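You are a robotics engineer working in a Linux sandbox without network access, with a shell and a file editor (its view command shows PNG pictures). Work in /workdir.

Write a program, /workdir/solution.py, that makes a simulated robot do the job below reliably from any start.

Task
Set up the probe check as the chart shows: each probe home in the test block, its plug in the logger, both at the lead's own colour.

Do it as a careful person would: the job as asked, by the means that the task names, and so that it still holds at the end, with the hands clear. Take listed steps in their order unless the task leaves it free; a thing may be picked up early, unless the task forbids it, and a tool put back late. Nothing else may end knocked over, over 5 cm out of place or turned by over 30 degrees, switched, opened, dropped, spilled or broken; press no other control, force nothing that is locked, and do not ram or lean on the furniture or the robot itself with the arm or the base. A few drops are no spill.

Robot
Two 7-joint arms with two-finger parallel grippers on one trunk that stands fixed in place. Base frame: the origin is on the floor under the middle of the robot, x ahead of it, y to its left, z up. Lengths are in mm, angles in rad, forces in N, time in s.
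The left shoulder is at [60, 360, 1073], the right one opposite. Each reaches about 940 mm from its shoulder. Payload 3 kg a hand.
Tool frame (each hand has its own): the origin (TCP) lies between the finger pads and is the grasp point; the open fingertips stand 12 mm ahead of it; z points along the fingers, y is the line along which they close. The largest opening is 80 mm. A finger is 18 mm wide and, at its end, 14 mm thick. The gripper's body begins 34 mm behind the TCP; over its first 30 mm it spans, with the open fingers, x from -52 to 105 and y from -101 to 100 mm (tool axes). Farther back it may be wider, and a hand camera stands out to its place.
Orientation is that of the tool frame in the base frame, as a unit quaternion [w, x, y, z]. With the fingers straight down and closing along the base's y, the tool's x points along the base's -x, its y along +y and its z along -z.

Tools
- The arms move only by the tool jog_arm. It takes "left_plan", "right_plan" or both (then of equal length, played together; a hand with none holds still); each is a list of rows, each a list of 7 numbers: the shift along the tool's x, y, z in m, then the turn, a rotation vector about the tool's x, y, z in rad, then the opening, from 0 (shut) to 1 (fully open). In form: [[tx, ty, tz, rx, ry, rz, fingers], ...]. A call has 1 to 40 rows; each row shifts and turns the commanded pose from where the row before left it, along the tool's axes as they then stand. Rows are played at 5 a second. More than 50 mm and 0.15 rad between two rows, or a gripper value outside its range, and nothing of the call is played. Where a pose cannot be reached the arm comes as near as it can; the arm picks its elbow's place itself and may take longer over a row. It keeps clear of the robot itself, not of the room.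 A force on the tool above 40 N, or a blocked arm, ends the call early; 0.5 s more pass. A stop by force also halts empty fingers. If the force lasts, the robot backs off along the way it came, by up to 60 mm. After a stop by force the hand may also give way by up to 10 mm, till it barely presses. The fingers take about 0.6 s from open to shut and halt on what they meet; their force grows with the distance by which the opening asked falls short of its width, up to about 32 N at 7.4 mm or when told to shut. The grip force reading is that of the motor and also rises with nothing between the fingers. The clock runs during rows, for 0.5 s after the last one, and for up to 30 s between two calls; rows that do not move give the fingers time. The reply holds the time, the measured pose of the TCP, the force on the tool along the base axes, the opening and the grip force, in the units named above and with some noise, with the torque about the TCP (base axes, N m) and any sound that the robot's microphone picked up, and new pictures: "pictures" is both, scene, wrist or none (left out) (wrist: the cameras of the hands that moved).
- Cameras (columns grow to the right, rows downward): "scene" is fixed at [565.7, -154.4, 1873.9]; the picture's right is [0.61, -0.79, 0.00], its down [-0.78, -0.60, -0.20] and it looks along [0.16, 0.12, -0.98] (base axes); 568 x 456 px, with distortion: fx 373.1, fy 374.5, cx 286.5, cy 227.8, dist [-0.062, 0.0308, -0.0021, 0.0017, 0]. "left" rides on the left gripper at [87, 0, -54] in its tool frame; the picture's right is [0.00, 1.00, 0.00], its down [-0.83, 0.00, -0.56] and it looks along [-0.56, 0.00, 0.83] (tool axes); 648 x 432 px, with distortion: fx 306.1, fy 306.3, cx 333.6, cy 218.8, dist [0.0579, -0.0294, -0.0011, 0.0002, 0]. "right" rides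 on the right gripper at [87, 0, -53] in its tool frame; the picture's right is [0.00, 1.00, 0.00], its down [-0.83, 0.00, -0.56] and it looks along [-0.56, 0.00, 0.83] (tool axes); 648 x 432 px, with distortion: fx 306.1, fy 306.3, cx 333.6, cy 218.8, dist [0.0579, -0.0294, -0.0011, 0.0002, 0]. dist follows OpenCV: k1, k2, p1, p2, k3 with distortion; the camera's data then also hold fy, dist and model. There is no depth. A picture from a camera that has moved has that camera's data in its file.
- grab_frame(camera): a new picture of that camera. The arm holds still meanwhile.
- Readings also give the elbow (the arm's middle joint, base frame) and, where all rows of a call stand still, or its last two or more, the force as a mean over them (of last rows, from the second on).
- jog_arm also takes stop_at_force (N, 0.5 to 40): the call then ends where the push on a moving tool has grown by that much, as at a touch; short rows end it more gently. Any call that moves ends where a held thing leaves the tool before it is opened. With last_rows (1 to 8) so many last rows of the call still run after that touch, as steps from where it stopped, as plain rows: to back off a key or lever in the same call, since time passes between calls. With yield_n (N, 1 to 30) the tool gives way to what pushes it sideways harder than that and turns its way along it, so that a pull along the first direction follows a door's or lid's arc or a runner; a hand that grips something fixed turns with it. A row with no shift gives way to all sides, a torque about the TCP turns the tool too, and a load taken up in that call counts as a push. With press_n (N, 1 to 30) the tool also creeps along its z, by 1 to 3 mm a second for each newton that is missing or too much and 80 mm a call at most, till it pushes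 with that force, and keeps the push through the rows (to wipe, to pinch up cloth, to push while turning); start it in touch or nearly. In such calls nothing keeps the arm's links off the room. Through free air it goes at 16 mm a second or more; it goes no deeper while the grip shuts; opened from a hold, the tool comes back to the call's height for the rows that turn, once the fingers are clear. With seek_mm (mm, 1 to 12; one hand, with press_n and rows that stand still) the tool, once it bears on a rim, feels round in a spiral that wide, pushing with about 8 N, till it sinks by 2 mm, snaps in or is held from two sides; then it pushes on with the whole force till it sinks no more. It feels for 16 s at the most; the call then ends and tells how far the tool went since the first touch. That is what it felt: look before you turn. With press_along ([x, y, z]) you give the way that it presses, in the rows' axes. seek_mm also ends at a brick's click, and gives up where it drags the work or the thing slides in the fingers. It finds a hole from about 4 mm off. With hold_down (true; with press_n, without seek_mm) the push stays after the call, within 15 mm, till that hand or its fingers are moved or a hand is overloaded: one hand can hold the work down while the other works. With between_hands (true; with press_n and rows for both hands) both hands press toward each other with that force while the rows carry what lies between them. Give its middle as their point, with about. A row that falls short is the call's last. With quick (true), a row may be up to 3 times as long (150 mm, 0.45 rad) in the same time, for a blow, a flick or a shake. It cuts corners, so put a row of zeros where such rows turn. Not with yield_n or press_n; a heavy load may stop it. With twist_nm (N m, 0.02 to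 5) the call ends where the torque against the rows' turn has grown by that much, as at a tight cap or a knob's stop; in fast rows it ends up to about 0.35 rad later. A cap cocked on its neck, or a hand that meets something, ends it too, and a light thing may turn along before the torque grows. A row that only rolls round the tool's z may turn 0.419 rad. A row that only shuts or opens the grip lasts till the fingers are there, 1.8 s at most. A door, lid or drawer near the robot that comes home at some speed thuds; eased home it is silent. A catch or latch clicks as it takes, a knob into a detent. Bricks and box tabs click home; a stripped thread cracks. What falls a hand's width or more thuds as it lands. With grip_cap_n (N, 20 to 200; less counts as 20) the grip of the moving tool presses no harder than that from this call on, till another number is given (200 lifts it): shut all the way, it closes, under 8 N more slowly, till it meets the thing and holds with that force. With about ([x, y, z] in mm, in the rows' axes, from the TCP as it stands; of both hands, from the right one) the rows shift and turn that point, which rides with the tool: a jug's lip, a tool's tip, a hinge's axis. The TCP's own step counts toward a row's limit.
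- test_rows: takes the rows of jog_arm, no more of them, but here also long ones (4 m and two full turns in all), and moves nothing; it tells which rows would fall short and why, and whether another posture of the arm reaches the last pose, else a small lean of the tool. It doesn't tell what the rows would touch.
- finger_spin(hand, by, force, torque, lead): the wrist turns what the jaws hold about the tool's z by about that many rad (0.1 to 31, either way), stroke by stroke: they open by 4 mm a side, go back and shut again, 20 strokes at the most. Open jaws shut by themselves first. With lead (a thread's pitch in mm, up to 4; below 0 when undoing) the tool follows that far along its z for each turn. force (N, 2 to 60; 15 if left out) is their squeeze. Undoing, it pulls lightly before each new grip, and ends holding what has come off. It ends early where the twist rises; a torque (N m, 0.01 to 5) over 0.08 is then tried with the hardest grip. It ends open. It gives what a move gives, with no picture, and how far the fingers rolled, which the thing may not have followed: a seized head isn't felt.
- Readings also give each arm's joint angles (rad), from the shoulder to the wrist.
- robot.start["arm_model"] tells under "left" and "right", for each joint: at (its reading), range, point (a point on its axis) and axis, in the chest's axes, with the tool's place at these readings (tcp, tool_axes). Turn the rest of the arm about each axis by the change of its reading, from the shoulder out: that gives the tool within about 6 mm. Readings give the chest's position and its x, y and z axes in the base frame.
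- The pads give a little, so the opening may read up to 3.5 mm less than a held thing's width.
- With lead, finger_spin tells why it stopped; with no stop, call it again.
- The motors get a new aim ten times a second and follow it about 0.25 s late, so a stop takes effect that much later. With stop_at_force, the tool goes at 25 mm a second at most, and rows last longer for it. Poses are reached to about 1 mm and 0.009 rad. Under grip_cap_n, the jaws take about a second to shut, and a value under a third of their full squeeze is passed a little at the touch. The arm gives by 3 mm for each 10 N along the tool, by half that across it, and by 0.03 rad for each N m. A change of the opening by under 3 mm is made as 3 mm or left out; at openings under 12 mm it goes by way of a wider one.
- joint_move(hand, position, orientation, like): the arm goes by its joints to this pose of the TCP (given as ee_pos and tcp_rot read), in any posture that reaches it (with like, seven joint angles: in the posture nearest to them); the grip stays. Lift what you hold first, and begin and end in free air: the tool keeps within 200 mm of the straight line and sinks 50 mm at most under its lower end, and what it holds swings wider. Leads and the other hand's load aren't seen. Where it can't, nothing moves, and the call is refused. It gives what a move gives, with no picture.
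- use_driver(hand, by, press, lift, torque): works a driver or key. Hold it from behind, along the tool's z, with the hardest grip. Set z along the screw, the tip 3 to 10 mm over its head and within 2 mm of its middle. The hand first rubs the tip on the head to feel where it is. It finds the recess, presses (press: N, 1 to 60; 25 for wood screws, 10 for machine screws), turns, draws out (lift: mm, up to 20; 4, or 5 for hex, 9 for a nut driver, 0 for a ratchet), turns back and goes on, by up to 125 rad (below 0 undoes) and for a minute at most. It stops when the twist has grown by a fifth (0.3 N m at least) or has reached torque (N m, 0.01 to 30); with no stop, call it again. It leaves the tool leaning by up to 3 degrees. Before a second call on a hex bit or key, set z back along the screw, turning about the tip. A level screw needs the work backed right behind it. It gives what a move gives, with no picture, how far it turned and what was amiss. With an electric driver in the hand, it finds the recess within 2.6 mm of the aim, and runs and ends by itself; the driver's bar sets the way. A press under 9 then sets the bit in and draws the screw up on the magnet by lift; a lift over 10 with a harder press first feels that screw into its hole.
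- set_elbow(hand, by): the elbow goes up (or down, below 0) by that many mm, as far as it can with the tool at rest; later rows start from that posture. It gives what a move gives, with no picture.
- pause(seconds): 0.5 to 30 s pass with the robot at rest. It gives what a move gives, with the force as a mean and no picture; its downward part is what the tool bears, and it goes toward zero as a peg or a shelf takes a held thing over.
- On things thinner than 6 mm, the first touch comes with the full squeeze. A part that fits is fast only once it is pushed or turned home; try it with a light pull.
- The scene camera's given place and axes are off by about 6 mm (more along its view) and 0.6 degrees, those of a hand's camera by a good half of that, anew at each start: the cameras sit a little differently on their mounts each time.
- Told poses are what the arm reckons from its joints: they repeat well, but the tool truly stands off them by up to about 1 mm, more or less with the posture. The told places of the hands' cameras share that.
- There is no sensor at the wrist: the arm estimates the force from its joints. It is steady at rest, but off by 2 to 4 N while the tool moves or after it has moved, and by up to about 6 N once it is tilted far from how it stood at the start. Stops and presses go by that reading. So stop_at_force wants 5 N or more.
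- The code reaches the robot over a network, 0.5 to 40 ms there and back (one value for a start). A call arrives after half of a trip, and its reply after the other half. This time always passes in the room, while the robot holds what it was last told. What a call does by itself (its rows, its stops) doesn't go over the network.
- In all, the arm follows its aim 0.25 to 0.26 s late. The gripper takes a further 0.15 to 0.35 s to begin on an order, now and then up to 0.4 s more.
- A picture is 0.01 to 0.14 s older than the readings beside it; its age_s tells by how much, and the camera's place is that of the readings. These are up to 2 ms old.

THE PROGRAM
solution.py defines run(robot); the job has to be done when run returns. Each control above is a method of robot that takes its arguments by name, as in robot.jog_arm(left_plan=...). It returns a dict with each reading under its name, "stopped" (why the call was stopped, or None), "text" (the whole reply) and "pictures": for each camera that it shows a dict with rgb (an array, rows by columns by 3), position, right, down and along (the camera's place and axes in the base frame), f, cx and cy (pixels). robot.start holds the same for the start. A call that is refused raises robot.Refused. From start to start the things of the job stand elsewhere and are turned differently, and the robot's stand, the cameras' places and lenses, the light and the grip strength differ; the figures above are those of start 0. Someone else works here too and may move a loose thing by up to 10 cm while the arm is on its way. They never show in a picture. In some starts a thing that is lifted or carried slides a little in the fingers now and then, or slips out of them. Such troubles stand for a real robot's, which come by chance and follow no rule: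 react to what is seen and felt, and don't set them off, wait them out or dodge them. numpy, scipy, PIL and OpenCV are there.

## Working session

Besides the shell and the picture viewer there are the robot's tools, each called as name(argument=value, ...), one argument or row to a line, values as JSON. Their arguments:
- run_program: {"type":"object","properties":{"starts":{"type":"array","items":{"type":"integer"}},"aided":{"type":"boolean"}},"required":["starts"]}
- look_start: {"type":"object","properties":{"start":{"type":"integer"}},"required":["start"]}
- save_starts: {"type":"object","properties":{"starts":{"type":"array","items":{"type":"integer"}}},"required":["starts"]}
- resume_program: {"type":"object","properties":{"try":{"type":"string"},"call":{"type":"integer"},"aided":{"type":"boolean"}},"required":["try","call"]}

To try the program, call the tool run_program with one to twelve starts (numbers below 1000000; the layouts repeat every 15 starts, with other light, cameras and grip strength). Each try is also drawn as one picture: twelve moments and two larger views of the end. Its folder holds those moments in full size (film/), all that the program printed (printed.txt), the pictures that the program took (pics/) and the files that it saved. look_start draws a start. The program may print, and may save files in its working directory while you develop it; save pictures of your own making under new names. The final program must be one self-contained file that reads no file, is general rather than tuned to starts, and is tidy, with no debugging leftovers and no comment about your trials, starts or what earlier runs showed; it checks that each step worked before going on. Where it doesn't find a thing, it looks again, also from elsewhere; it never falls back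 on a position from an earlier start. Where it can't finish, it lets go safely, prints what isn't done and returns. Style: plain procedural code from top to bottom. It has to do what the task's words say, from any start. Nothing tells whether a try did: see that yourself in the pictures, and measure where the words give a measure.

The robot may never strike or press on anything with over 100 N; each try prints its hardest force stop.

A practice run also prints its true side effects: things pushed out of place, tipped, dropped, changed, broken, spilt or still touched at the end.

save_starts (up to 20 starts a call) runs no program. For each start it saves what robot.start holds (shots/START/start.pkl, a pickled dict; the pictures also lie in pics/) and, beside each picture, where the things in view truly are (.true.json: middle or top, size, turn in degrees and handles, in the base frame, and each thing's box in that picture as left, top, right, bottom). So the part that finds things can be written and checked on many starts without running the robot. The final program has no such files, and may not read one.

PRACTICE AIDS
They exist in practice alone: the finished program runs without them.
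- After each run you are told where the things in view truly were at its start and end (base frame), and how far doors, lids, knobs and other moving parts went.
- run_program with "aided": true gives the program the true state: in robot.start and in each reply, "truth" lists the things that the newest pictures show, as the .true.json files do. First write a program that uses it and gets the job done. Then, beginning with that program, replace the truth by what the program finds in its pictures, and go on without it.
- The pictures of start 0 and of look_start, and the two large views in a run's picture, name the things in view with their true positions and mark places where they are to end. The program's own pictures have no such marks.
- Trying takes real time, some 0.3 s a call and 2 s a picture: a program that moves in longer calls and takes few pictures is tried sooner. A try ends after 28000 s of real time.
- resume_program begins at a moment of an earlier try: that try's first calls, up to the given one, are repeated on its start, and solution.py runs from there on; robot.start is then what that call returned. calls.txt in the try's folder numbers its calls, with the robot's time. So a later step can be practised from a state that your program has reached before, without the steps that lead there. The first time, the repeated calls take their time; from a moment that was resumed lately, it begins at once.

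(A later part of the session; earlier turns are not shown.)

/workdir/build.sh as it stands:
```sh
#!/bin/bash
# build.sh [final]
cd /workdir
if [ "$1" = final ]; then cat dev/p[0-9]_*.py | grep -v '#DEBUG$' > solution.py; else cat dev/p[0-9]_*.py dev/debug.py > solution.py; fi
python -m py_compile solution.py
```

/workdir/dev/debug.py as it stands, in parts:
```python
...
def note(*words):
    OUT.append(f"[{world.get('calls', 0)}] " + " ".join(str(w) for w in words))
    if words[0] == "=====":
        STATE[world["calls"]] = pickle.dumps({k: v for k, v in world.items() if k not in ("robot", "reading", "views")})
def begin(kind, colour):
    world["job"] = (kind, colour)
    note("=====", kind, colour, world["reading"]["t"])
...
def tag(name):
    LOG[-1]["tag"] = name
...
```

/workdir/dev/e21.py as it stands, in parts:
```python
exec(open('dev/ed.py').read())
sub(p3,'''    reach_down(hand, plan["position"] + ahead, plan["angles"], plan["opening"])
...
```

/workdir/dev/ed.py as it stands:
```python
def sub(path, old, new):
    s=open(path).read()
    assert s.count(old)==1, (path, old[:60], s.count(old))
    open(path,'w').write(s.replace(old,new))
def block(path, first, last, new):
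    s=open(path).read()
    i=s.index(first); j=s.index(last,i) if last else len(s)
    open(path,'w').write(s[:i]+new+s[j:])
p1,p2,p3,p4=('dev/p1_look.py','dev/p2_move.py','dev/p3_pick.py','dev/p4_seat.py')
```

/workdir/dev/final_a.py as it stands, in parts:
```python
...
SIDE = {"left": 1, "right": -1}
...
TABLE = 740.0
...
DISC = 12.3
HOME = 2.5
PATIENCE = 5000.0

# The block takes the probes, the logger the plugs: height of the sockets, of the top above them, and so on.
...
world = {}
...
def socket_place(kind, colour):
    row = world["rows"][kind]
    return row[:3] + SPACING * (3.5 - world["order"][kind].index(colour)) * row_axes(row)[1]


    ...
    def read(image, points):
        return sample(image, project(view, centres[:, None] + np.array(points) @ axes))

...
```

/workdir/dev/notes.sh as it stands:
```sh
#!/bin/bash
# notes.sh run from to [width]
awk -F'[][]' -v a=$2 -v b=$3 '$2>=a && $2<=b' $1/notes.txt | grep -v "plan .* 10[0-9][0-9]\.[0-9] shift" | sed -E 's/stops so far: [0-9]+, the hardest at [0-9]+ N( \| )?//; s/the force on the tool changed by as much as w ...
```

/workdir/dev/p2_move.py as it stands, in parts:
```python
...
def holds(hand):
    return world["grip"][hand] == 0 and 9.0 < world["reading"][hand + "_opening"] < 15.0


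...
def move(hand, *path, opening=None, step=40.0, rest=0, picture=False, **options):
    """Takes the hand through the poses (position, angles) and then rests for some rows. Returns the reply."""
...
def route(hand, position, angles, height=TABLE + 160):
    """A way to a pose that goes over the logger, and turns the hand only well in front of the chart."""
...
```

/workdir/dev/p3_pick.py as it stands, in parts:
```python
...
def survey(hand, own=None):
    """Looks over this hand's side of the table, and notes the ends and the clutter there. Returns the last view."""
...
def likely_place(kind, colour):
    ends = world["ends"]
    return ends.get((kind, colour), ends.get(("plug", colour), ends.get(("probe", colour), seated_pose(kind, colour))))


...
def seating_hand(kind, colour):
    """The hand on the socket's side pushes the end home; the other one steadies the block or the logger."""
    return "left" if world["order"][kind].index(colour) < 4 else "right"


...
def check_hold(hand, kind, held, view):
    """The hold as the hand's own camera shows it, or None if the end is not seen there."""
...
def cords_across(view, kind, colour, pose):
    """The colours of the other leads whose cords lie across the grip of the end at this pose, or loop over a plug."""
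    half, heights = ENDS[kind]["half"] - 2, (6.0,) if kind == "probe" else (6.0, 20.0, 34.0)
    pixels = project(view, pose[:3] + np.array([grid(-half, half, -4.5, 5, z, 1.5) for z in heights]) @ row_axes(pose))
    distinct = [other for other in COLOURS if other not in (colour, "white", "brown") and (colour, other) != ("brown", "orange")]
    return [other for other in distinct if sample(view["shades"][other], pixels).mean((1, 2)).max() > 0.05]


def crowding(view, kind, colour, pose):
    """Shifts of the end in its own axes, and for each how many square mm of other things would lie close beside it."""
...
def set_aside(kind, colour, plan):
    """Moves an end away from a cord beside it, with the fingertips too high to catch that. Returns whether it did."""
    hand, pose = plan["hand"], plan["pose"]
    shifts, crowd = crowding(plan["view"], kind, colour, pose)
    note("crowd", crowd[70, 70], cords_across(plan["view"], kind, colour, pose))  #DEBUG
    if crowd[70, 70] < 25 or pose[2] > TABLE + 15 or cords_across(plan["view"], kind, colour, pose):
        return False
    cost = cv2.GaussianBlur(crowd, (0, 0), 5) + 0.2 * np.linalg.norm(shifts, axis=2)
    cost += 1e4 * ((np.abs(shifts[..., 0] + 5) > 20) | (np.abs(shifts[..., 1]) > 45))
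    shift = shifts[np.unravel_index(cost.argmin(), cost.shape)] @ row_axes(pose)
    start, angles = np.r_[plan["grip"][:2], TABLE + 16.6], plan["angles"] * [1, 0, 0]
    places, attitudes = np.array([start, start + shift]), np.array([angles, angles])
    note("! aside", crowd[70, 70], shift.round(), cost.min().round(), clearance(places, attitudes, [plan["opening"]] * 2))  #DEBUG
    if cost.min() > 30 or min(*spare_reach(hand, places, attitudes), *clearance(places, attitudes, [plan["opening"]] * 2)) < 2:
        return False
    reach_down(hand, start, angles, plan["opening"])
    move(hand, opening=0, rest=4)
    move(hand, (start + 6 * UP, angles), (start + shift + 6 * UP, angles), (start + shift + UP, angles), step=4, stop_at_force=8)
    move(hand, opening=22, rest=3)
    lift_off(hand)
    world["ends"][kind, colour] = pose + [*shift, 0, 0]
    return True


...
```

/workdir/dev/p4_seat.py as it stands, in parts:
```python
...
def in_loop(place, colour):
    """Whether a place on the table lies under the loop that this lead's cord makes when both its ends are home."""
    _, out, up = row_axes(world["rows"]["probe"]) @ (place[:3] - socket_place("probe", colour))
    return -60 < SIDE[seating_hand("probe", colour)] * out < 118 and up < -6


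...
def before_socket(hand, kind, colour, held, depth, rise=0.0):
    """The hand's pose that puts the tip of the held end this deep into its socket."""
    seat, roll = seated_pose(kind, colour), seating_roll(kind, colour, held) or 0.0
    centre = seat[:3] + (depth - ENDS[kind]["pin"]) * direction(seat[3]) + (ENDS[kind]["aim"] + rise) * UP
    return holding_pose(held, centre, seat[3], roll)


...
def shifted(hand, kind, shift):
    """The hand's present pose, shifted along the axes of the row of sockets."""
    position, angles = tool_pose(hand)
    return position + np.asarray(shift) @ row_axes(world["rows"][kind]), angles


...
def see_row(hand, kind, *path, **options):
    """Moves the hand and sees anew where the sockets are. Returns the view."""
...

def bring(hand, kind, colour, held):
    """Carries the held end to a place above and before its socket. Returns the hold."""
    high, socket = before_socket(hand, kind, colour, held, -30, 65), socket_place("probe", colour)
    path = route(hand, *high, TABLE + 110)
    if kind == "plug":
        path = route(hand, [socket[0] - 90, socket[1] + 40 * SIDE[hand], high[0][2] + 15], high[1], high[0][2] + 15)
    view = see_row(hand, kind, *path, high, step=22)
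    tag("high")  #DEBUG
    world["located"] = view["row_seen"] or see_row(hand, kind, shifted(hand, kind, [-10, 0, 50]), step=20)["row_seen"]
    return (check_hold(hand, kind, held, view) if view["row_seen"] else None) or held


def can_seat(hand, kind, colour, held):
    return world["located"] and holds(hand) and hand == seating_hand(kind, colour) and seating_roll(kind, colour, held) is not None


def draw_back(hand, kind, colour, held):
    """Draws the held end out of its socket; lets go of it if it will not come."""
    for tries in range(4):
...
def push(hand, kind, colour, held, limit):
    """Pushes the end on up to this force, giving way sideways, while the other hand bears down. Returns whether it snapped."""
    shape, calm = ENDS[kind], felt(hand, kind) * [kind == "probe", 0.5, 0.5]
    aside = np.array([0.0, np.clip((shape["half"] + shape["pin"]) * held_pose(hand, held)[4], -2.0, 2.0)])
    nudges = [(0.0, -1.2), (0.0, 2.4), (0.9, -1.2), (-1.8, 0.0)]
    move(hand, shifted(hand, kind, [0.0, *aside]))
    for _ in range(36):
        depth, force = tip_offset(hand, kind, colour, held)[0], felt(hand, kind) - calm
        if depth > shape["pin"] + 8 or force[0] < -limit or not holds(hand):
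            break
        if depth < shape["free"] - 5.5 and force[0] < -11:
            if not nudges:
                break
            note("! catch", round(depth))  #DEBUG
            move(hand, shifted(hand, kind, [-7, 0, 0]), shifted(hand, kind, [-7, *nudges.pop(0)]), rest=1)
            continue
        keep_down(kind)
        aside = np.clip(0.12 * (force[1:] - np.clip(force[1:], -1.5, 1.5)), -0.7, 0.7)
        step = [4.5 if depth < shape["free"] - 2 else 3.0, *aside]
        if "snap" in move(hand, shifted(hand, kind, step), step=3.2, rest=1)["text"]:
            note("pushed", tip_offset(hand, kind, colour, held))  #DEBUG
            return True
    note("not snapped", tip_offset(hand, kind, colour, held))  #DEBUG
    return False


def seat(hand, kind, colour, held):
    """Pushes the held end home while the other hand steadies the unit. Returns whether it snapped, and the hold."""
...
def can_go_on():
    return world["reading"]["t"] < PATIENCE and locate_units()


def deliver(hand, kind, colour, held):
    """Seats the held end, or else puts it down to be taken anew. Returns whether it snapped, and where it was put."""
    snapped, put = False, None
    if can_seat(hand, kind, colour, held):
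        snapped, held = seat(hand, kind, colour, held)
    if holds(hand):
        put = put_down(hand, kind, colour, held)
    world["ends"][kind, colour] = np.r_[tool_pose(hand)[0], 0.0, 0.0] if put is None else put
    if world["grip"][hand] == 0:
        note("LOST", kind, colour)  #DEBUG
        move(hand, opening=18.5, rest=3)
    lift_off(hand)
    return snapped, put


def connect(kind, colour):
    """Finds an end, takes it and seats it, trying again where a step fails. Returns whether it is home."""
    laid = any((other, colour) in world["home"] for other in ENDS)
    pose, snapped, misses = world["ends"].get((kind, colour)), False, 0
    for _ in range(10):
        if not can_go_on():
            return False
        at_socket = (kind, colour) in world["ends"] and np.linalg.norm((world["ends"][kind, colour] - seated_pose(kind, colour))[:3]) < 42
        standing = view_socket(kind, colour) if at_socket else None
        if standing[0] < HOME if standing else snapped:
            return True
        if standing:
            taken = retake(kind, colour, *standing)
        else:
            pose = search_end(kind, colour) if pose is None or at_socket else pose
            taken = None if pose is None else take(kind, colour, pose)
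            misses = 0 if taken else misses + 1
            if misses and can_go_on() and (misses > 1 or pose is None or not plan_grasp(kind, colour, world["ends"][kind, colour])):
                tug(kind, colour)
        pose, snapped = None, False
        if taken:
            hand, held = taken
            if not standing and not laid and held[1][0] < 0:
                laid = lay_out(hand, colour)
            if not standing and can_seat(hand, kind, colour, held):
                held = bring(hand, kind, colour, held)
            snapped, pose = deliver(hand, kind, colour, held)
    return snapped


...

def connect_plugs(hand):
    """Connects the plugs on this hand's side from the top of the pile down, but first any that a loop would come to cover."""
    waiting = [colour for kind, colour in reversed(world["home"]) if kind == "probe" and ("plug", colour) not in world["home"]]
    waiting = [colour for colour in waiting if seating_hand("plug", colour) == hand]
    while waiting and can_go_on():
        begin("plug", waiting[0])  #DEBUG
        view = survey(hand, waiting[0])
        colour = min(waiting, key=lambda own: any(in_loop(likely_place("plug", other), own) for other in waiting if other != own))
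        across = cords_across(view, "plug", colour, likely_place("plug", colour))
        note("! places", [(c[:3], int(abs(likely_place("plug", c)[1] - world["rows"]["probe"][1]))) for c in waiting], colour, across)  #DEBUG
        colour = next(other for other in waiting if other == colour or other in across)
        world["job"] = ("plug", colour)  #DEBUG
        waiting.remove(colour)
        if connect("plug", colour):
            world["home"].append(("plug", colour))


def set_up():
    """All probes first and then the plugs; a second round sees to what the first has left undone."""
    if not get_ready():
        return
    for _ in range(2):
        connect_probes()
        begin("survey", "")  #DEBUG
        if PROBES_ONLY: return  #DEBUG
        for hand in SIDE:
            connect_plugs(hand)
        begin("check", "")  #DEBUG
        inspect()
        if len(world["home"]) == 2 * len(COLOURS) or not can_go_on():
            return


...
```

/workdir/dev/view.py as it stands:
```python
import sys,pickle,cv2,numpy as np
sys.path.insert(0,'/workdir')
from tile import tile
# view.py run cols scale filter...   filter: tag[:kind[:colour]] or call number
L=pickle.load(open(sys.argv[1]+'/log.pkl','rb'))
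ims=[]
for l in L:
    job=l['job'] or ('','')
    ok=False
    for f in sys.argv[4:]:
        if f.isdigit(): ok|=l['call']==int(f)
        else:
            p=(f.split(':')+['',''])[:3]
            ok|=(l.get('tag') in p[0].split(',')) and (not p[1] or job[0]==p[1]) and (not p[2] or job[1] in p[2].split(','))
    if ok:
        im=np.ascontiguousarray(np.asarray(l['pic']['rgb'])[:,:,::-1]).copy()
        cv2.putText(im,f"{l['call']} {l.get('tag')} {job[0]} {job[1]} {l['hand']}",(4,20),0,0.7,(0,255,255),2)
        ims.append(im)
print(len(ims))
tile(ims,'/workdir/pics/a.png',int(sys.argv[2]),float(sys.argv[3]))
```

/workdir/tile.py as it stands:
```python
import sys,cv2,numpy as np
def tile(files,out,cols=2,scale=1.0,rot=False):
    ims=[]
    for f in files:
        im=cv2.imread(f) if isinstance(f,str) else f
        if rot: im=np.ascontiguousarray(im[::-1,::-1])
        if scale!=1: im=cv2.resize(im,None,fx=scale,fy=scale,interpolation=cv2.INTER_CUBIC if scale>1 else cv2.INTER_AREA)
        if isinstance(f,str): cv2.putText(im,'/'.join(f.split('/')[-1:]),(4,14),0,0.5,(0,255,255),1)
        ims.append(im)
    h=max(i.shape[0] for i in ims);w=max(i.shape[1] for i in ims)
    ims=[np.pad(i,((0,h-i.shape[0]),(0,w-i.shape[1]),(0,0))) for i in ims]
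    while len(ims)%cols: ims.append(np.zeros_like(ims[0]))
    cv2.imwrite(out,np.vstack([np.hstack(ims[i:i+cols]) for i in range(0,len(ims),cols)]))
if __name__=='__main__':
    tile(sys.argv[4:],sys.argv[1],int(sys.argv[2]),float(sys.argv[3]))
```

```bash
cd /workdir && cat > /tmp/e.py <<'EOF'
exec(open('dev/ed.py').read())
block(p4,'def connect_plugs(hand):','def set_up():','''def next_plug(view, waiting):
    """The first of the waiting plugs whose loop will not come to cover another one, and that lies free if any does."""
    places = {colour: likely_place("plug", colour) for colour in waiting}

    def trouble(colour):
        covers = any(in_loop(place, colour) for other, place in places.items() if other != colour)
        return covers, crowding(view, "plug", colour, places[colour])[1][70, 70] >= CROWDED

    colour = min(waiting, key=trouble)
    across = cords_across(view, "plug", colour, places[colour])
    note("! places", [(c[:3], int(abs(places[c][1] - world["rows"]["probe"][1])), *map(int, trouble(c))) for c in waiting], colour, across)  #DEBUG
    return next(other for other in waiting if other == colour or other in across)


def connect_plugs(hand):
    """Connects the plugs on this hand's side; as a rule from the top of the pile down."""
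    waiting = [colour for kind, colour in reversed(world["home"]) if kind == "probe" and ("plug", colour) not in world["home"]]
    waiting = [colour for colour in waiting if seating_hand("plug", colour) == hand]
    while waiting and can_go_on():
        begin("plug", waiting[0])  #DEBUG
        colour = next_plug(survey(hand, waiting[0]), waiting)
        world["job"] = ("plug", colour)  #DEBUG
        waiting.remove(colour)
        if connect("plug", colour):
            world["home"].append(("plug", colour))


''')
sub(p3,'crowd[70, 70] < 25 or','crowd[70, 70] < CROWDED or')
sub(p1,'HOME = 2.5\n','HOME = 2.5\nCROWDED = 25.0\n')
block(p4,'def bring(hand','def can_seat(','''def bring(hand, kind, colour, held):
    """Carries the held end to a place above and before its socket. Returns the hold, or None if it is not seen there."""
    high, socket = before_socket(hand, kind, colour, held, -30, 65), socket_place("probe", colour)
    path = route(hand, *high, TABLE + 110)
    if kind == "plug":
        path = route(hand, [socket[0] - 90, socket[1] + 40 * SIDE[hand], high[0][2] + 15], high[1], high[0][2] + 15)
    for way in (path + [high], [(high[0] + [-10, 0, 50], high[1])]):
        view = see_row(hand, kind, *way, step=22)
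        tag("high")  #DEBUG
        world["located"] = view["row_seen"]
        seen = check_hold(hand, kind, held, view) if view["row_seen"] else None
        if seen:
            return seen
    note("! unseen")  #DEBUG
    return None


''')
sub(p4,'''    nudges = [(0.0, -1.2), (0.0, 2.4), (0.9, -1.2), (-1.8, 0.0)]
''','''    nudges, overloads = [(0.0, -1.2), (0.0, 2.4), (0.9, -1.2), (-1.8, 0.0)], 0
''')
sub(p4,'force[0] < -limit or not holds(hand):','force[0] < -limit or overloads > 2 or not holds(hand):')
sub(p4,'''        if "snap" in move(hand, shifted(hand, kind, step), step=3.2, rest=1)["text"]:
''','''        reading = move(hand, shifted(hand, kind, step), step=3.2, rest=1)
        overloads += bool(reading["stopped"])
        if "snap" in reading["text"]:
''')
sub(p4,'''def deliver(hand, kind, colour, held):
    """Seats the held end, or else puts it down to be taken anew. Returns whether it snapped, and where it was put."""
    snapped, put = False, None
    if can_seat(hand, kind, colour, held):
        snapped, held = seat(hand, kind, colour, held)
''','''def deliver(hand, kind, colour, held, at_socket):
    """Seats the held end, or else puts it down to be taken anew. Returns whether it snapped, and where it was put."""
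    snapped, put = False, None
    seen = held if at_socket else can_seat(hand, kind, colour, held) and bring(hand, kind, colour, held)
    held = seen or held
    if seen and can_seat(hand, kind, colour, held):
        snapped, held = seat(hand, kind, colour, held)
''')
sub(p4,'''            if not standing and can_seat(hand, kind, colour, held):
                held = bring(hand, kind, colour, held)
            snapped, pose = deliver(hand, kind, colour, held)
''','''            snapped, pose = deliver(hand, kind, colour, held, bool(standing))
''')
EOF
python /tmp/e.py && grep -n "stopped in row\|stopped" runs/031_start87/notes.txt | grep -v "as much as was asked" | cut -c1-260 | head -30
```

```text
352:[191]     l 477.1 [650.8 111.8 765.1] [-28.4   0.2   0.2] err [  40.8 -184.2    2.1] F [0.2, 1.5, 2.1]  o 1.4 stops so far: 1, the hardest at 73 N | stopped in row 4 (left hand): the force on the tool passed its limit at 73 N (the readings are from after t
455:[237]     l 601.9 [635.1  66.9 768.3] [-1.3 11.4  0. ] err [-2.6 -0.5 -2. ] F [1.0, -0.9, 2.0] H[1.6, 4.0, 8.3] o 13.9 stops so far: 2, the hardest at 73 N | stopped in row 3 (right hand): the force on the tool passed its limit at 40 N (the readings are fr
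458:[240]     l 606.3 [638.   65.5 766.9] [-1.4 11.1  0.3] err [-2.2 -0.9 -1.3] F [1.5, -0.1, 1.5]  o 13.9 stops so far: 3, the hardest at 73 N | stopped in row 3 (right hand): the force on the tool passed its limit at 40 N (the readings are from after the sto
461:[243]     l 610.3 [640.1  64.6 764.4] [-1.4 10.7  0.4] err [-2.5 -0.3 -1.8] F [0.9, 1.3, 1.2]  o 13.9 stops so far: 4, the hardest at 73 N | stopped in row 3 (right hand): the force on the tool passed its limit at 40 N (the readings are from after the stop
465:[247]     l 615.2 [643.4  64.1 760.9] [-1.7 10.4  0.5] err [-1.1 -0.1 -2.7] F [-0.8, 0.5, 1.3]  o 13.9 stops so far: 5, the hardest at 73 N | stopped in row 2 (right hand): the force on the tool passed its limit at 40 N (the readings are from after the sto
469:[251]     l 619.8 [644.9  63.2 759.8] [-1.6 10.   0.7] err [-2.1 -0.6 -0.3] F [-0.1, -0.5, 1.2]  o 13.9 stops so far: 6, the hardest at 73 N | stopped in row 2 (right hand): the force on the tool passed its limit at 40 N (the readings are from after the st
474:[256]     l 625.3 [648.5  62.7 758.5] [-1.6  9.6  0.8] err [-2.2  0.   0.1] F [1.3, 0.1, 2.7]  o 13.9 stops so far: 7, the hardest at 73 N | stopped in row 2 (right hand): the force on the tool passed its limit at 40 N (the readings are from after the stop
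478:[260]     l 630.0 [650.6  62.  756.8] [-1.6  9.2  1. ] err [-2.  -0.2 -0.9] F [0.1, -0.5, 3.3]  o 13.9 stops so far: 8, the hardest at 73 N | stopped in row 2 (right hand): the force on the tool passed its limit at 40 N (the readings are from after the sto
482:[264]     l 634.8 [653.2  61.7 756. ] [-1.7  8.7  1.2] err [-0.7 -0.4 -0.7] F [0.4, 1.6, 2.1]  o 13.9 stops so far: 9, the hardest at 73 N | stopped in row 2 (right hand): the force on the tool passed its limit at 40 N (the readings are from after the stop
488:[270]     l 641.3 [660.1  60.6 755.1] [-1.9  8.2  1.3] err [-0.9 -0.1 -1. ] F [0.7, 0.8, 2.3]  o 13.9 stops so far: 10, the hardest at 73 N | stopped in row 2 (right hand): the force on the tool passed its limit at 40 N (the readings are from after the sto
493:[275]     l 646.9 [663.9  60.  754.8] [-2.   7.8  1.4] err [-1.3 -0.4 -1. ] F [0.1, 1.4, 1.7]  o 13.9 stops so far: 11, the hardest at 73 N | stopped in row 2 (right hand): the force on the tool passed its limit at 40 N (the readings are from after the sto
1476:[880]     l 1967.6 [591.5 121.5 752.1] [-36.7  -0.    0. ] err [ 0.3  0.1 -0.8] F [-1.0, 0.9, 2.6]  o 0.0 stops so far: 12, the hardest at 73 N | stopped in row 3 (left hand): the force on the tool passed its limit at 40 N (the readings are from after the
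1830:[1069]     l 2389.1 [595.4 118.  752.2] [-38.6  -0.1  -0. ] err [0.1 0.5 1.2] F [0.3, 1.1, 1.5]  o 20.1 stops so far: 13, the hardest at 73 N | stopped in row 6 (left hand): the force on the tool passed its limit at 40 N (the readings are from after the s
1940:[1144]     l 2549.1 [584.6 125.3 752.1] [-35.6  -0.1   0.1] err [-0.   0.5  1.1] F [-1.2, 0.4, 1.5]  o 19.7 stops so far: 14, the hardest at 73 N | stopped in row 6 (left hand): the force on the tool passed its limit at 40 N (the readings are from after t
```

```bash
cd /workdir && dev/notes.sh runs/031_start87 178 196 330; for r in runs/0[23]*; do [ -f $r/notes.txt ] && grep -H -o "passed its limit at [0-9]* N" $r/notes.txt | awk '{if ($5>45) print}' ; done | sort | uniq -c
```

```text
[178] r 436.1 [694.2 -230.4 877.6] [-1.1 0.2 42.6] err [-2.3 0.4 -11.8] F [1.3, 0.5, 2.2] o 0.0 
[179] l 437.5 [646.9 -29.7 818.8] [-1.2 10.8 0.1] err [0.1 -0.5 0.2] F [-0.4, 0.6, 1.0] o 18.4 
[180] r 440.3 [389.1 -451. 1029.2] [-0.1 0.3 0.3] err [-0.9 -1. -0.8] F [0.9, 0.7, 0.5] o 0.0 
[181] l 441.6 [634. -28.2 824.9] [-0.7 12.1 -0.2] err [-0.6 0.5 -0.2] F [0.6, -0.5, 1.2] o 50.3 
[181] row (([0.15, 0.01, -0.08, -0.]), 324)
[181] in socket yellow probe -0.5 [0. 0.] [651.89 -28.9 762.16] 1.03
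[181] ===== probe red 441.6
[182] l 444.6 [641.5 194.4 971.] [-0.3 -11.9 0.1] err [1.5 -0.4 1.] F [-1.0, 0.5, 0.7] o 79.9 
[182] plan left 11.0 shift -7.0 slant -45 [-57. 6. 0.] open 49 depth 7.0 room 2 spare 134 True
[182] plan right 15.9 shift -7.0 slant -45 [-57. 6. 0.] open 49 depth 7.0 room 2 spare 18 True
[183] l 453.8 [682. 110.3 838.3] [-56.2 5.8 -0.2] err [-0.3 0.4 -0.5] F [0.0, -0.6, 1.5] o 49.0 
[183] hover [695.07 101.05 747.3 -0.2 0.]
[184] l 460.6 [695.1 101.1 970.1] [0. -9.9 0.2] err [0. 0.1 0.1] F [-0.8, 1.2, 2.0] o 49.0 
[185] l 462.1 [694.8 100.9 969.9] [0. -9.9 0.2] err F [-1.1, 0.3, 2.2] o 79.9 
[185] plan left 1.2 shift 0.0 slant 0 [-25. 0. 0.] open 20 depth 11.0 room 12 spare 155 False
[185] plan right 2.1 shift 0.0 slant 0 [-25. 0. 0.] open 20 depth 11.0 room 12 spare 42 False
[185] plan left 1.2 shift 0.0 slant 0 [-51. 0. 0.] open 20 depth 11.0 room 18 spare 180 False
[185] plan right 2.0 shift 0.0 slant 0 [-51. 0. 0.] open 20 depth 11.0 room 18 spare 46 False
[185] plan left 1.2 shift 0.0 slant 0 [-58. 0. 0.] open 20 depth 11.0 room 25 spare 193 False
[185] plan right 2.1 shift 0.0 slant 0 [-58. 0. 0.] open 20 depth 11.0 room 25 spare 40 False
[185] plan left 1.2 shift 0.0 slant 0 [-71. 0. 0.] open 20 depth 11.0 room 37 spare 207 False
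[185] plan right 2.1 shift 0.0 slant 0 [109. 0. 0.] open 20 depth 11.0 room 16 spare 40 False
[185] plan left 1.6 shift 0.0 slant 0 [-22. 0. 0.] open 20 depth 11.0 room 16 spare 110 False
[185] plan left 1.7 shift 0.0 slant 0 [-22. 0. 0.] open 20 depth 11.0 room 13 spare 91 False
[185] plan left 1.4 shift 0.0 slant 0 [-29. 0. 0.] open 20 depth 11.0 room 23 spare 128 False
[185] plan left 2.2 shift 0.0 slant 0 [-24. 0. 0.] open 20 depth 11.0 room 11 spare 74 False
[185] plan left 1.3 shift 0.0 slant 0 [-32. 0. 0.] open 20 depth 11.0 room 34 spare 143 False
[185] plan left 2.9 shift 0.0 slant 15 [-68. 0. 0.] open 25 depth 11.0 room 38 spare 217 False
[185] plan right 3.9 shift 0.0 slant 15 [112. 0. 0.] open 25 depth 11.0 room 24 spare 29 False
[185] plan left 1.3 shift 0.0 slant 0 [-38. 0. 0.] open 20 depth 11.0 room 38 spare 158 False
[185] plan left 5.8 shift 0.0 slant -30 [-64. 0. 0.] open 31 depth 11.0 room 38 spare 173 False
[185] plan right 54.6 shift 0.0 slant 45 [11. 24. 0.] open 40 depth 14.9 room 10 spare 8 False
[185] plan left 3.8 shift 0.0 slant 0 [-84. 0. 0.] open 20 depth 11.0 room 38 spare 232 False
[185] plan right 6.7 shift 0.0 slant 0 [96. 6. 0.] open 20 depth 11.9 room 37 spare 22 False
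[185] plan left 1.3 shift 0.0 slant 0 [-102. 0. 0.] open 20 depth 11.0 room 38 spare 236 False
[185] plan right 5.1 shift 0.0 slant 0 [78. 12. 0.] open 20 depth 12.9 room 29 spare 27 False
[185] plan left 1.7 shift 0.0 slant 0 [-26. 0. 0.] open 20 depth 11.0 room 38 spare 207 False
[185] plan right 19.8 shift 0.0 slant 30 [4. 24. 0.] open 31 depth 14.9 room 10 spare 7 False
[185] plan left 1.2 shift 0.0 slant 0 [51. 0. 0.] open 20 depth 11.0 room 38 spare 153 False
[185] plan right 6.1 shift 0.0 slant 0 [51. 12. 0.] open 20 depth 12.9 room 29 spare 18 False
[186] l 469.4 [650.8 111. 838.1] [-24.6 0.2 -0.1] err [-0.1 -0.6 0.1] F [1.9, 0.4, 1.7] o 30.3 
[186] hover [649.96 111.88 742. -0.49 0.]
[186] plan left 1.2 shift 0.0 slant 0 [-28. 0. 0.] open 20 depth 11.0 room 13 spare 156 False
[186] plan right 2.1 shift 0.0 slant 0 [-28. 0. 0.] open 20 depth 11.0 room 13 spare 42 False
[186] spot [610. 296. 743.] 2.5
[187] l 471.2 [649.7 111.9 810.9] [-28.4 -0.3 0.1] err [-0.3 0. -0.1] F [0.3, 0.5, 2.6] o 20.4 
[188] l 472.5 [650.1 111.7 773.2] [-28.4 0.4 -0.] err [0.1 -0.2 0.2] F [-1.4, -0.1, 0.9] o 20.4 
[189] l 474.3 [650.2 111.8 751.9] [-28.4 -0.2 -0.1] err [0.2 -0.1 0.9] F [-1.2, 1.8, 3.8] o 20.1 
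[190] l 475.8 [650.2 111.8 752.] [-28.4 -0.2 -0.1] err [0. 0. -0.7] F [0.2, 0.6, 1.4] o 1.4 
[191] l 477.1 [650.8 111.8 765.1] [-28.4 0.2 0.2] err [40.8 -184.2 2.1] F [0.2, 1.5, 2.1] o 1.4 stopped in row 4 (left hand): the force on the tool passed its limit at 73 N (the readings are from after the stop); the commanded pose is now the measured one
[192] l 478.2 [651.6 111.3 762.8] [-28.4 0.2 0.2] err F [0.2, 1.3, 1.3] o 1.4 
[193] l 479.8 [651.6 111.3 762.8] [-28.4 0.2 0.2] err F [0.3, 1.4, 1.5] o 20.4 
[194] l 481.1 [651.5 111.8 812.8] [-28.4 0.2 0.2] err [0.1 0.5 0.] F [0.1, -0.7, 1.1] o 20.4 
[195] l 483.4 [663.6 197.3 940.5] [0. -10.1 0.1] err [1.1 -1.2 0.5] F [-0.2, 1.2, 1.4] o 20.4 
[196] l 485.5 [663.5 197.8 940.] [0. -10.1 0.1] err F [-0.3, 1.0, 1.2] o 79.9 
[196] plan left 29.6 shift 5.0 slant 45 [-112. 24. 4.] open 44 depth 11.6 room 2 spare 118 False
      1 runs/024_start62/notes.txt:passed its limit at 46 N
      1 runs/024_start62/notes.txt:passed its limit at 54 N
      1 runs/024_start62/notes.txt:passed its limit at 62 N
      2 runs/024_start68/notes.txt:passed its limit at 49 N
      1 runs/026_start90/notes.txt:passed its limit at 78 N
      1 runs/031_start87/notes.txt:passed its limit at 73 N
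```

```bash
cd /workdir && grep -n "limit at 78" -B6 -A2 runs/026_start90/notes.txt | cut -c1-260; grep -n "limit at \(46\|54\|62\|49\)" runs/024_start6[28]/notes.txt | cut -c1-300; python dev/view.py runs/031_start87 2 1.0 182 183 185 186 196 ; grep -h -A3 "o [0-6]\.[0-9] *$" runs/0[23]*/notes.txt | grep -c "stopped"
```

```text
958-[526] plan left 5.0 shift -2.5 slant 0 [39. 18.  0.] open 23 depth 9.2 room 11 spare 169 True
959-[526] plan right 21.5 shift -2.5 slant 0 [39. 18.  0.] open 23 depth 9.2 room 11 spare 85 True
960-[526] crowd 191.0 ['red', 'orange']
961-[527]     l 1325.0 [578.8 174.3 812.1] [38.9 17.9 -0.2] err [-0.8 -0.  -0.2] F [2.7, 1.6, 2.1]  o 23.0 
962-[528]     l 1326.3 [588.9 182.4 776. ] [38.7 18.   0.3] err [ 0.2  0.7 -0.1] F [4.7, 1.0, -1.7]  o 23.0 
963-[529]     l 1328.0 [594.6 185.3 756.2] [38.7 18.   0.3] err [ 0.6 -0.6  1. ] F [5.0, 0.4, 2.9]  o 23.4 
964:[530]     l 1329.1 [595.4 184.5 758.1] [38.9 18.2 -0.4] err  F [9.1, -1.7, 7.4]  o 3.5 stops so far: 1, the hardest at 78 N | stopped in row 1 (left hand): the force on the tool passed its limit at 78 N (the readings are from after the stop); the commanded
965-[530] ! refused False 3.5
966-[531]     l 1336.3 [597.  182.5 759.7] [39.  18.2 -1. ] err  F [1.8, 1.7, 3.0]  o 23.2 stops so far: 1, the hardest at 78 N
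runs/024_start62/notes.txt:733:[376]     r 965.4 [ 625.8 -157.4  814.7] [64.6  0.7  3.3] err [ 1.4  4.2 41.7] F [-1.0, -1.0, 5.2]  o 20.4 stops so far: 11, the hardest at 54 N | stopped in row 3 (right hand): the force on the tool passed its limit at 54 N (the readings are from after the stop); the 
runs/024_start62/notes.txt:788:[399]     r 1032.7 [ 624.  -153.9  814. ] [67.6  6.6  4. ] err [ 1.   0.6 40.2] F [1.1, -0.8, 5.6]  o 20.4 stops so far: 13, the hardest at 54 N | stopped in row 3 (right hand): the force on the tool passed its limit at 46 N (the readings are from after the stop); the 
runs/024_start62/notes.txt:845:[423]     r 1099.6 [ 622.8 -154.5  811.2] [67.5  1.3  5.2] err [ 1.4  5.1 38.2] F [1.0, -2.0, 3.9]  o 19.6 stops so far: 15, the hardest at 62 N | stopped in row 3 (right hand): the force on the tool passed its limit at 62 N (the readings are from after the stop); the 
runs/024_start68/notes.txt:176:[109]     l 280.3 [575.  -14.1 847.2] [ 6.3 13.7 -2.1] err [ 1.6 -2.7 61.7] F [-2.1, 2.2, -9.7]  o 13.1 stops so far: 5, the hardest at 49 N | stopped in row 10 (left hand): the force on the tool passed its limit at 49 N (the readings are from after the stop); the comm
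runs/024_start68/notes.txt:687:[401]     r 957.5 [ 598.4 -137.6  811.6] [ 5.5 13.   1.1] err [ 2.1  0.3 26.1] F [-1.6, 0.1, 5.4]  o 12.5 stops so far: 9, the hardest at 49 N | stopped in row 7 (right hand): the force on the tool passed its limit at 49 N (the readings are from after the stop); the co
5
395
```

View /workdir/pics/a.png

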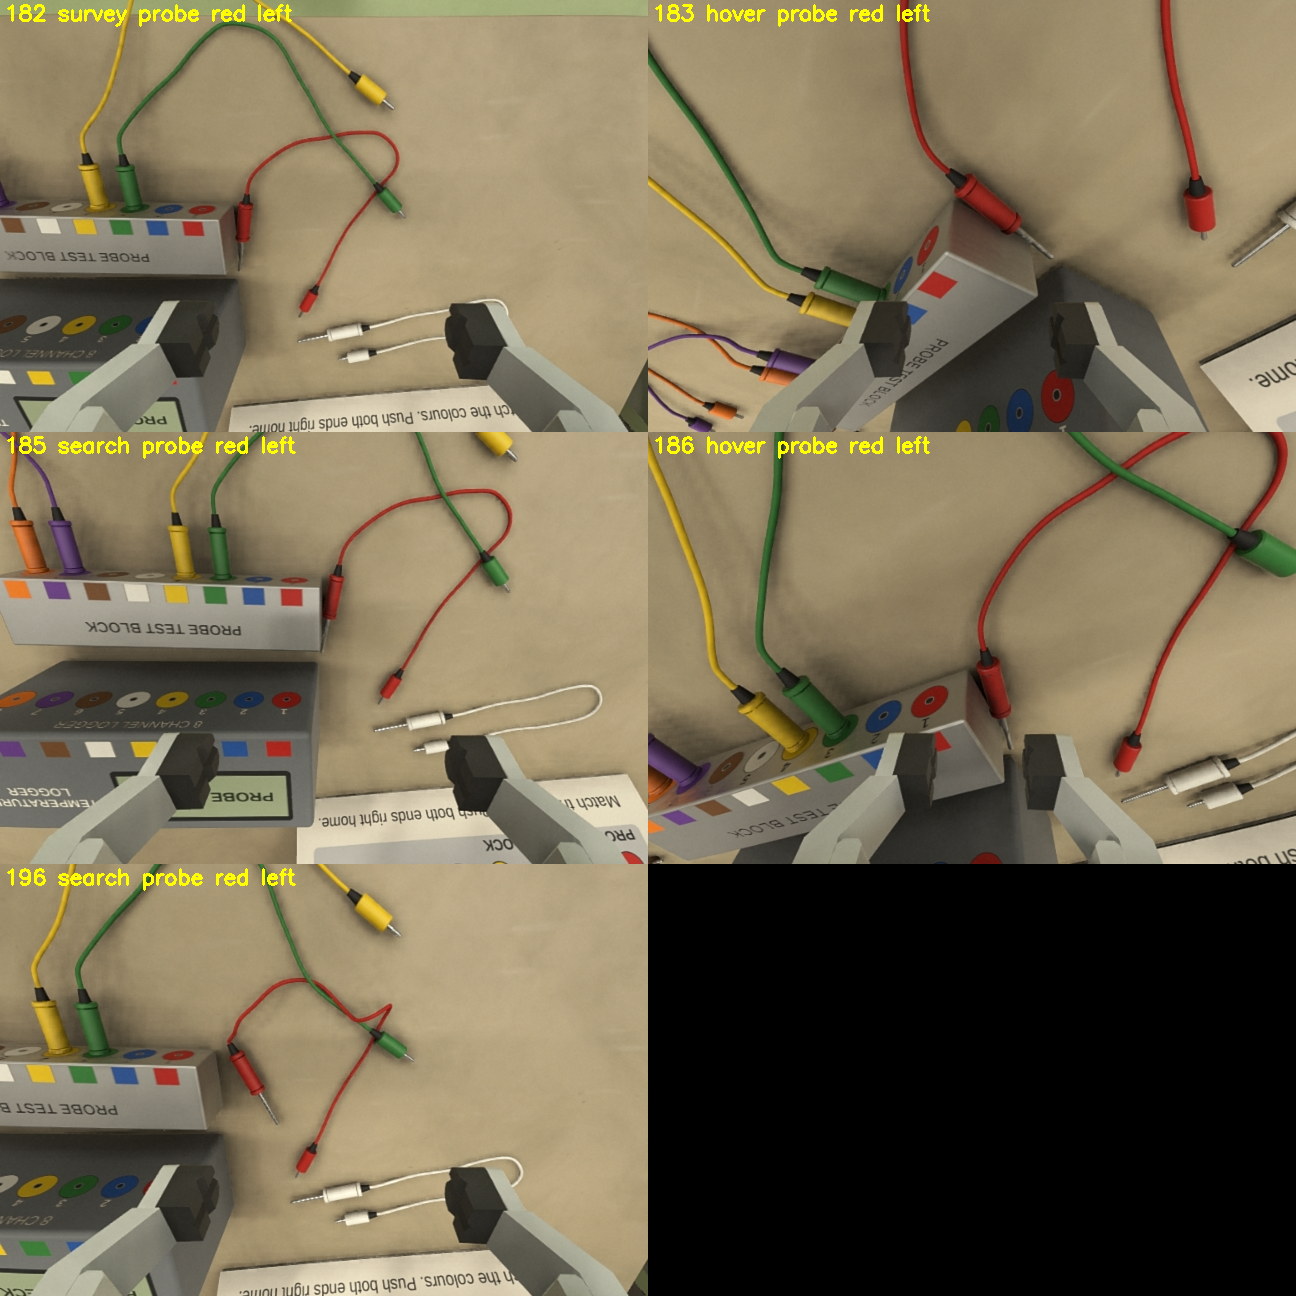

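```bash
cd /workdir && ls runs/031_start87 | head -20; ./build.sh && python -c "import ast;ast.parse(open('solution.py').read())" && python -m pyflakes solution.py 2>&1 | head; sed -n '/^def deliver/,/^def inspect/p' dev/p4_seat.py; nproc
```

```text
calls.txt
film
film.png
joints.pkl
log.pkl
notes.txt
pics
printed.txt
solution.py
state.pkl
python3.13: No module named pyflakes
def deliver(hand, kind, colour, held, at_socket):
    """Seats the held end, or else puts it down to be taken anew. Returns whether it snapped, and where it was put."""
    snapped, put = False, None
    seen = held if at_socket else can_seat(hand, kind, colour, held) and bring(hand, kind, colour, held)
    held = seen or held
    if seen and can_seat(hand, kind, colour, held):
        snapped, held = seat(hand, kind, colour, held)
    if holds(hand):
        put = put_down(hand, kind, colour, held)
    world["ends"][kind, colour] = np.r_[tool_pose(hand)[0], 0.0, 0.0] if put is None else put
    if world["grip"][hand] == 0:
        note("LOST", kind, colour)  #DEBUG
        move(hand, opening=18.5, rest=3)
    lift_off(hand)
    return snapped, put


def connect(kind, colour):
    """Finds an end, takes it and seats it, trying again where a step fails. Returns whether it is home."""
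    laid = any((other, colour) in world["home"] for other in ENDS)
    pose, snapped, misses = world["ends"].get((kind, colour)), False, 0
    for _ in range(10):
        if not can_go_on():
            return False
        at_socket = (kind, colour) in world["ends"] and np.linalg.norm((world["ends"][kind, colour] - seated_pose(kind, colour))[:3]) < 42
        standing = view_socket(kind, colour) if at_socket else None
        if standing[0] < HOME if standing else snapped:
            return True
        if standing:
            taken = retake(kind, colour, *standing)
        else:
            pose = search_end(kind, colour) if pose is None or at_socket else pose
            taken = None if pose is None else take(kind, colour, pose)
            misses = 0 if taken else misses + 1
            if misses and can_go_on() and (misses > 1 or pose is None or not plan_grasp(kind, colour, world["ends"][kind, colour])):
                tug(kind, colour)
        pose, snapped = None, False
        if taken:
            hand, held = taken
            if not standing and not laid and held[1][0] < 0:
                laid = lay_out(hand, colour)
            snapped, pose = deliver(hand, kind, colour, held, bool(standing))
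    return snapped


def inspect():
2
```

```bash
cd /workdir && cat > /tmp/e.py <<'EOF'
exec(open('dev/ed.py').read())
sub(p4,'''    path = route(hand, *high, TABLE + 110)
    if kind == "plug":
        path = route(hand, [socket[0] - 90, socket[1] + 40 * SIDE[hand], high[0][2] + 15], high[1], high[0][2] + 15)
    for way in (path + [high], [(high[0] + [-10, 0, 50], high[1])]):
        view = see_row(hand, kind, *way, step=22)
''','''    path = route(hand, *high, TABLE + 110)
    if kind == "plug":
        path = route(hand, [socket[0] - 90, socket[1] + 40 * SIDE[hand], high[0][2] + 15], high[1], high[0][2] + 15) + [high]
    for _ in range(2):
        view = see_row(hand, kind, *path, step=22)
''')
sub(p4,'''            return seen
    note("! unseen")''','''            return seen
        path = [shifted(hand, kind, [-10, 0, 50])]
    note("! unseen")''')
EOF
python /tmp/e.py && ./build.sh && sed -n '/^def bring/,/^def can_seat/p' dev/p4_seat.py
```

```text
def bring(hand, kind, colour, held):
    """Carries the held end to a place above and before its socket. Returns the hold, or None if it is not seen there."""
    high, socket = before_socket(hand, kind, colour, held, -30, 65), socket_place("probe", colour)
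    path = route(hand, *high, TABLE + 110)
    if kind == "plug":
        path = route(hand, [socket[0] - 90, socket[1] + 40 * SIDE[hand], high[0][2] + 15], high[1], high[0][2] + 15) + [high]
    for _ in range(2):
        view = see_row(hand, kind, *path, step=22)
        tag("high")  #DEBUG
        world["located"] = view["row_seen"]
        seen = check_hold(hand, kind, held, view) if view["row_seen"] else None
        if seen:
            return seen
        path = [shifted(hand, kind, [-10, 0, 50])]
    note("! unseen")  #DEBUG
    return None


def can_seat(hand, kind, colour, held):
```

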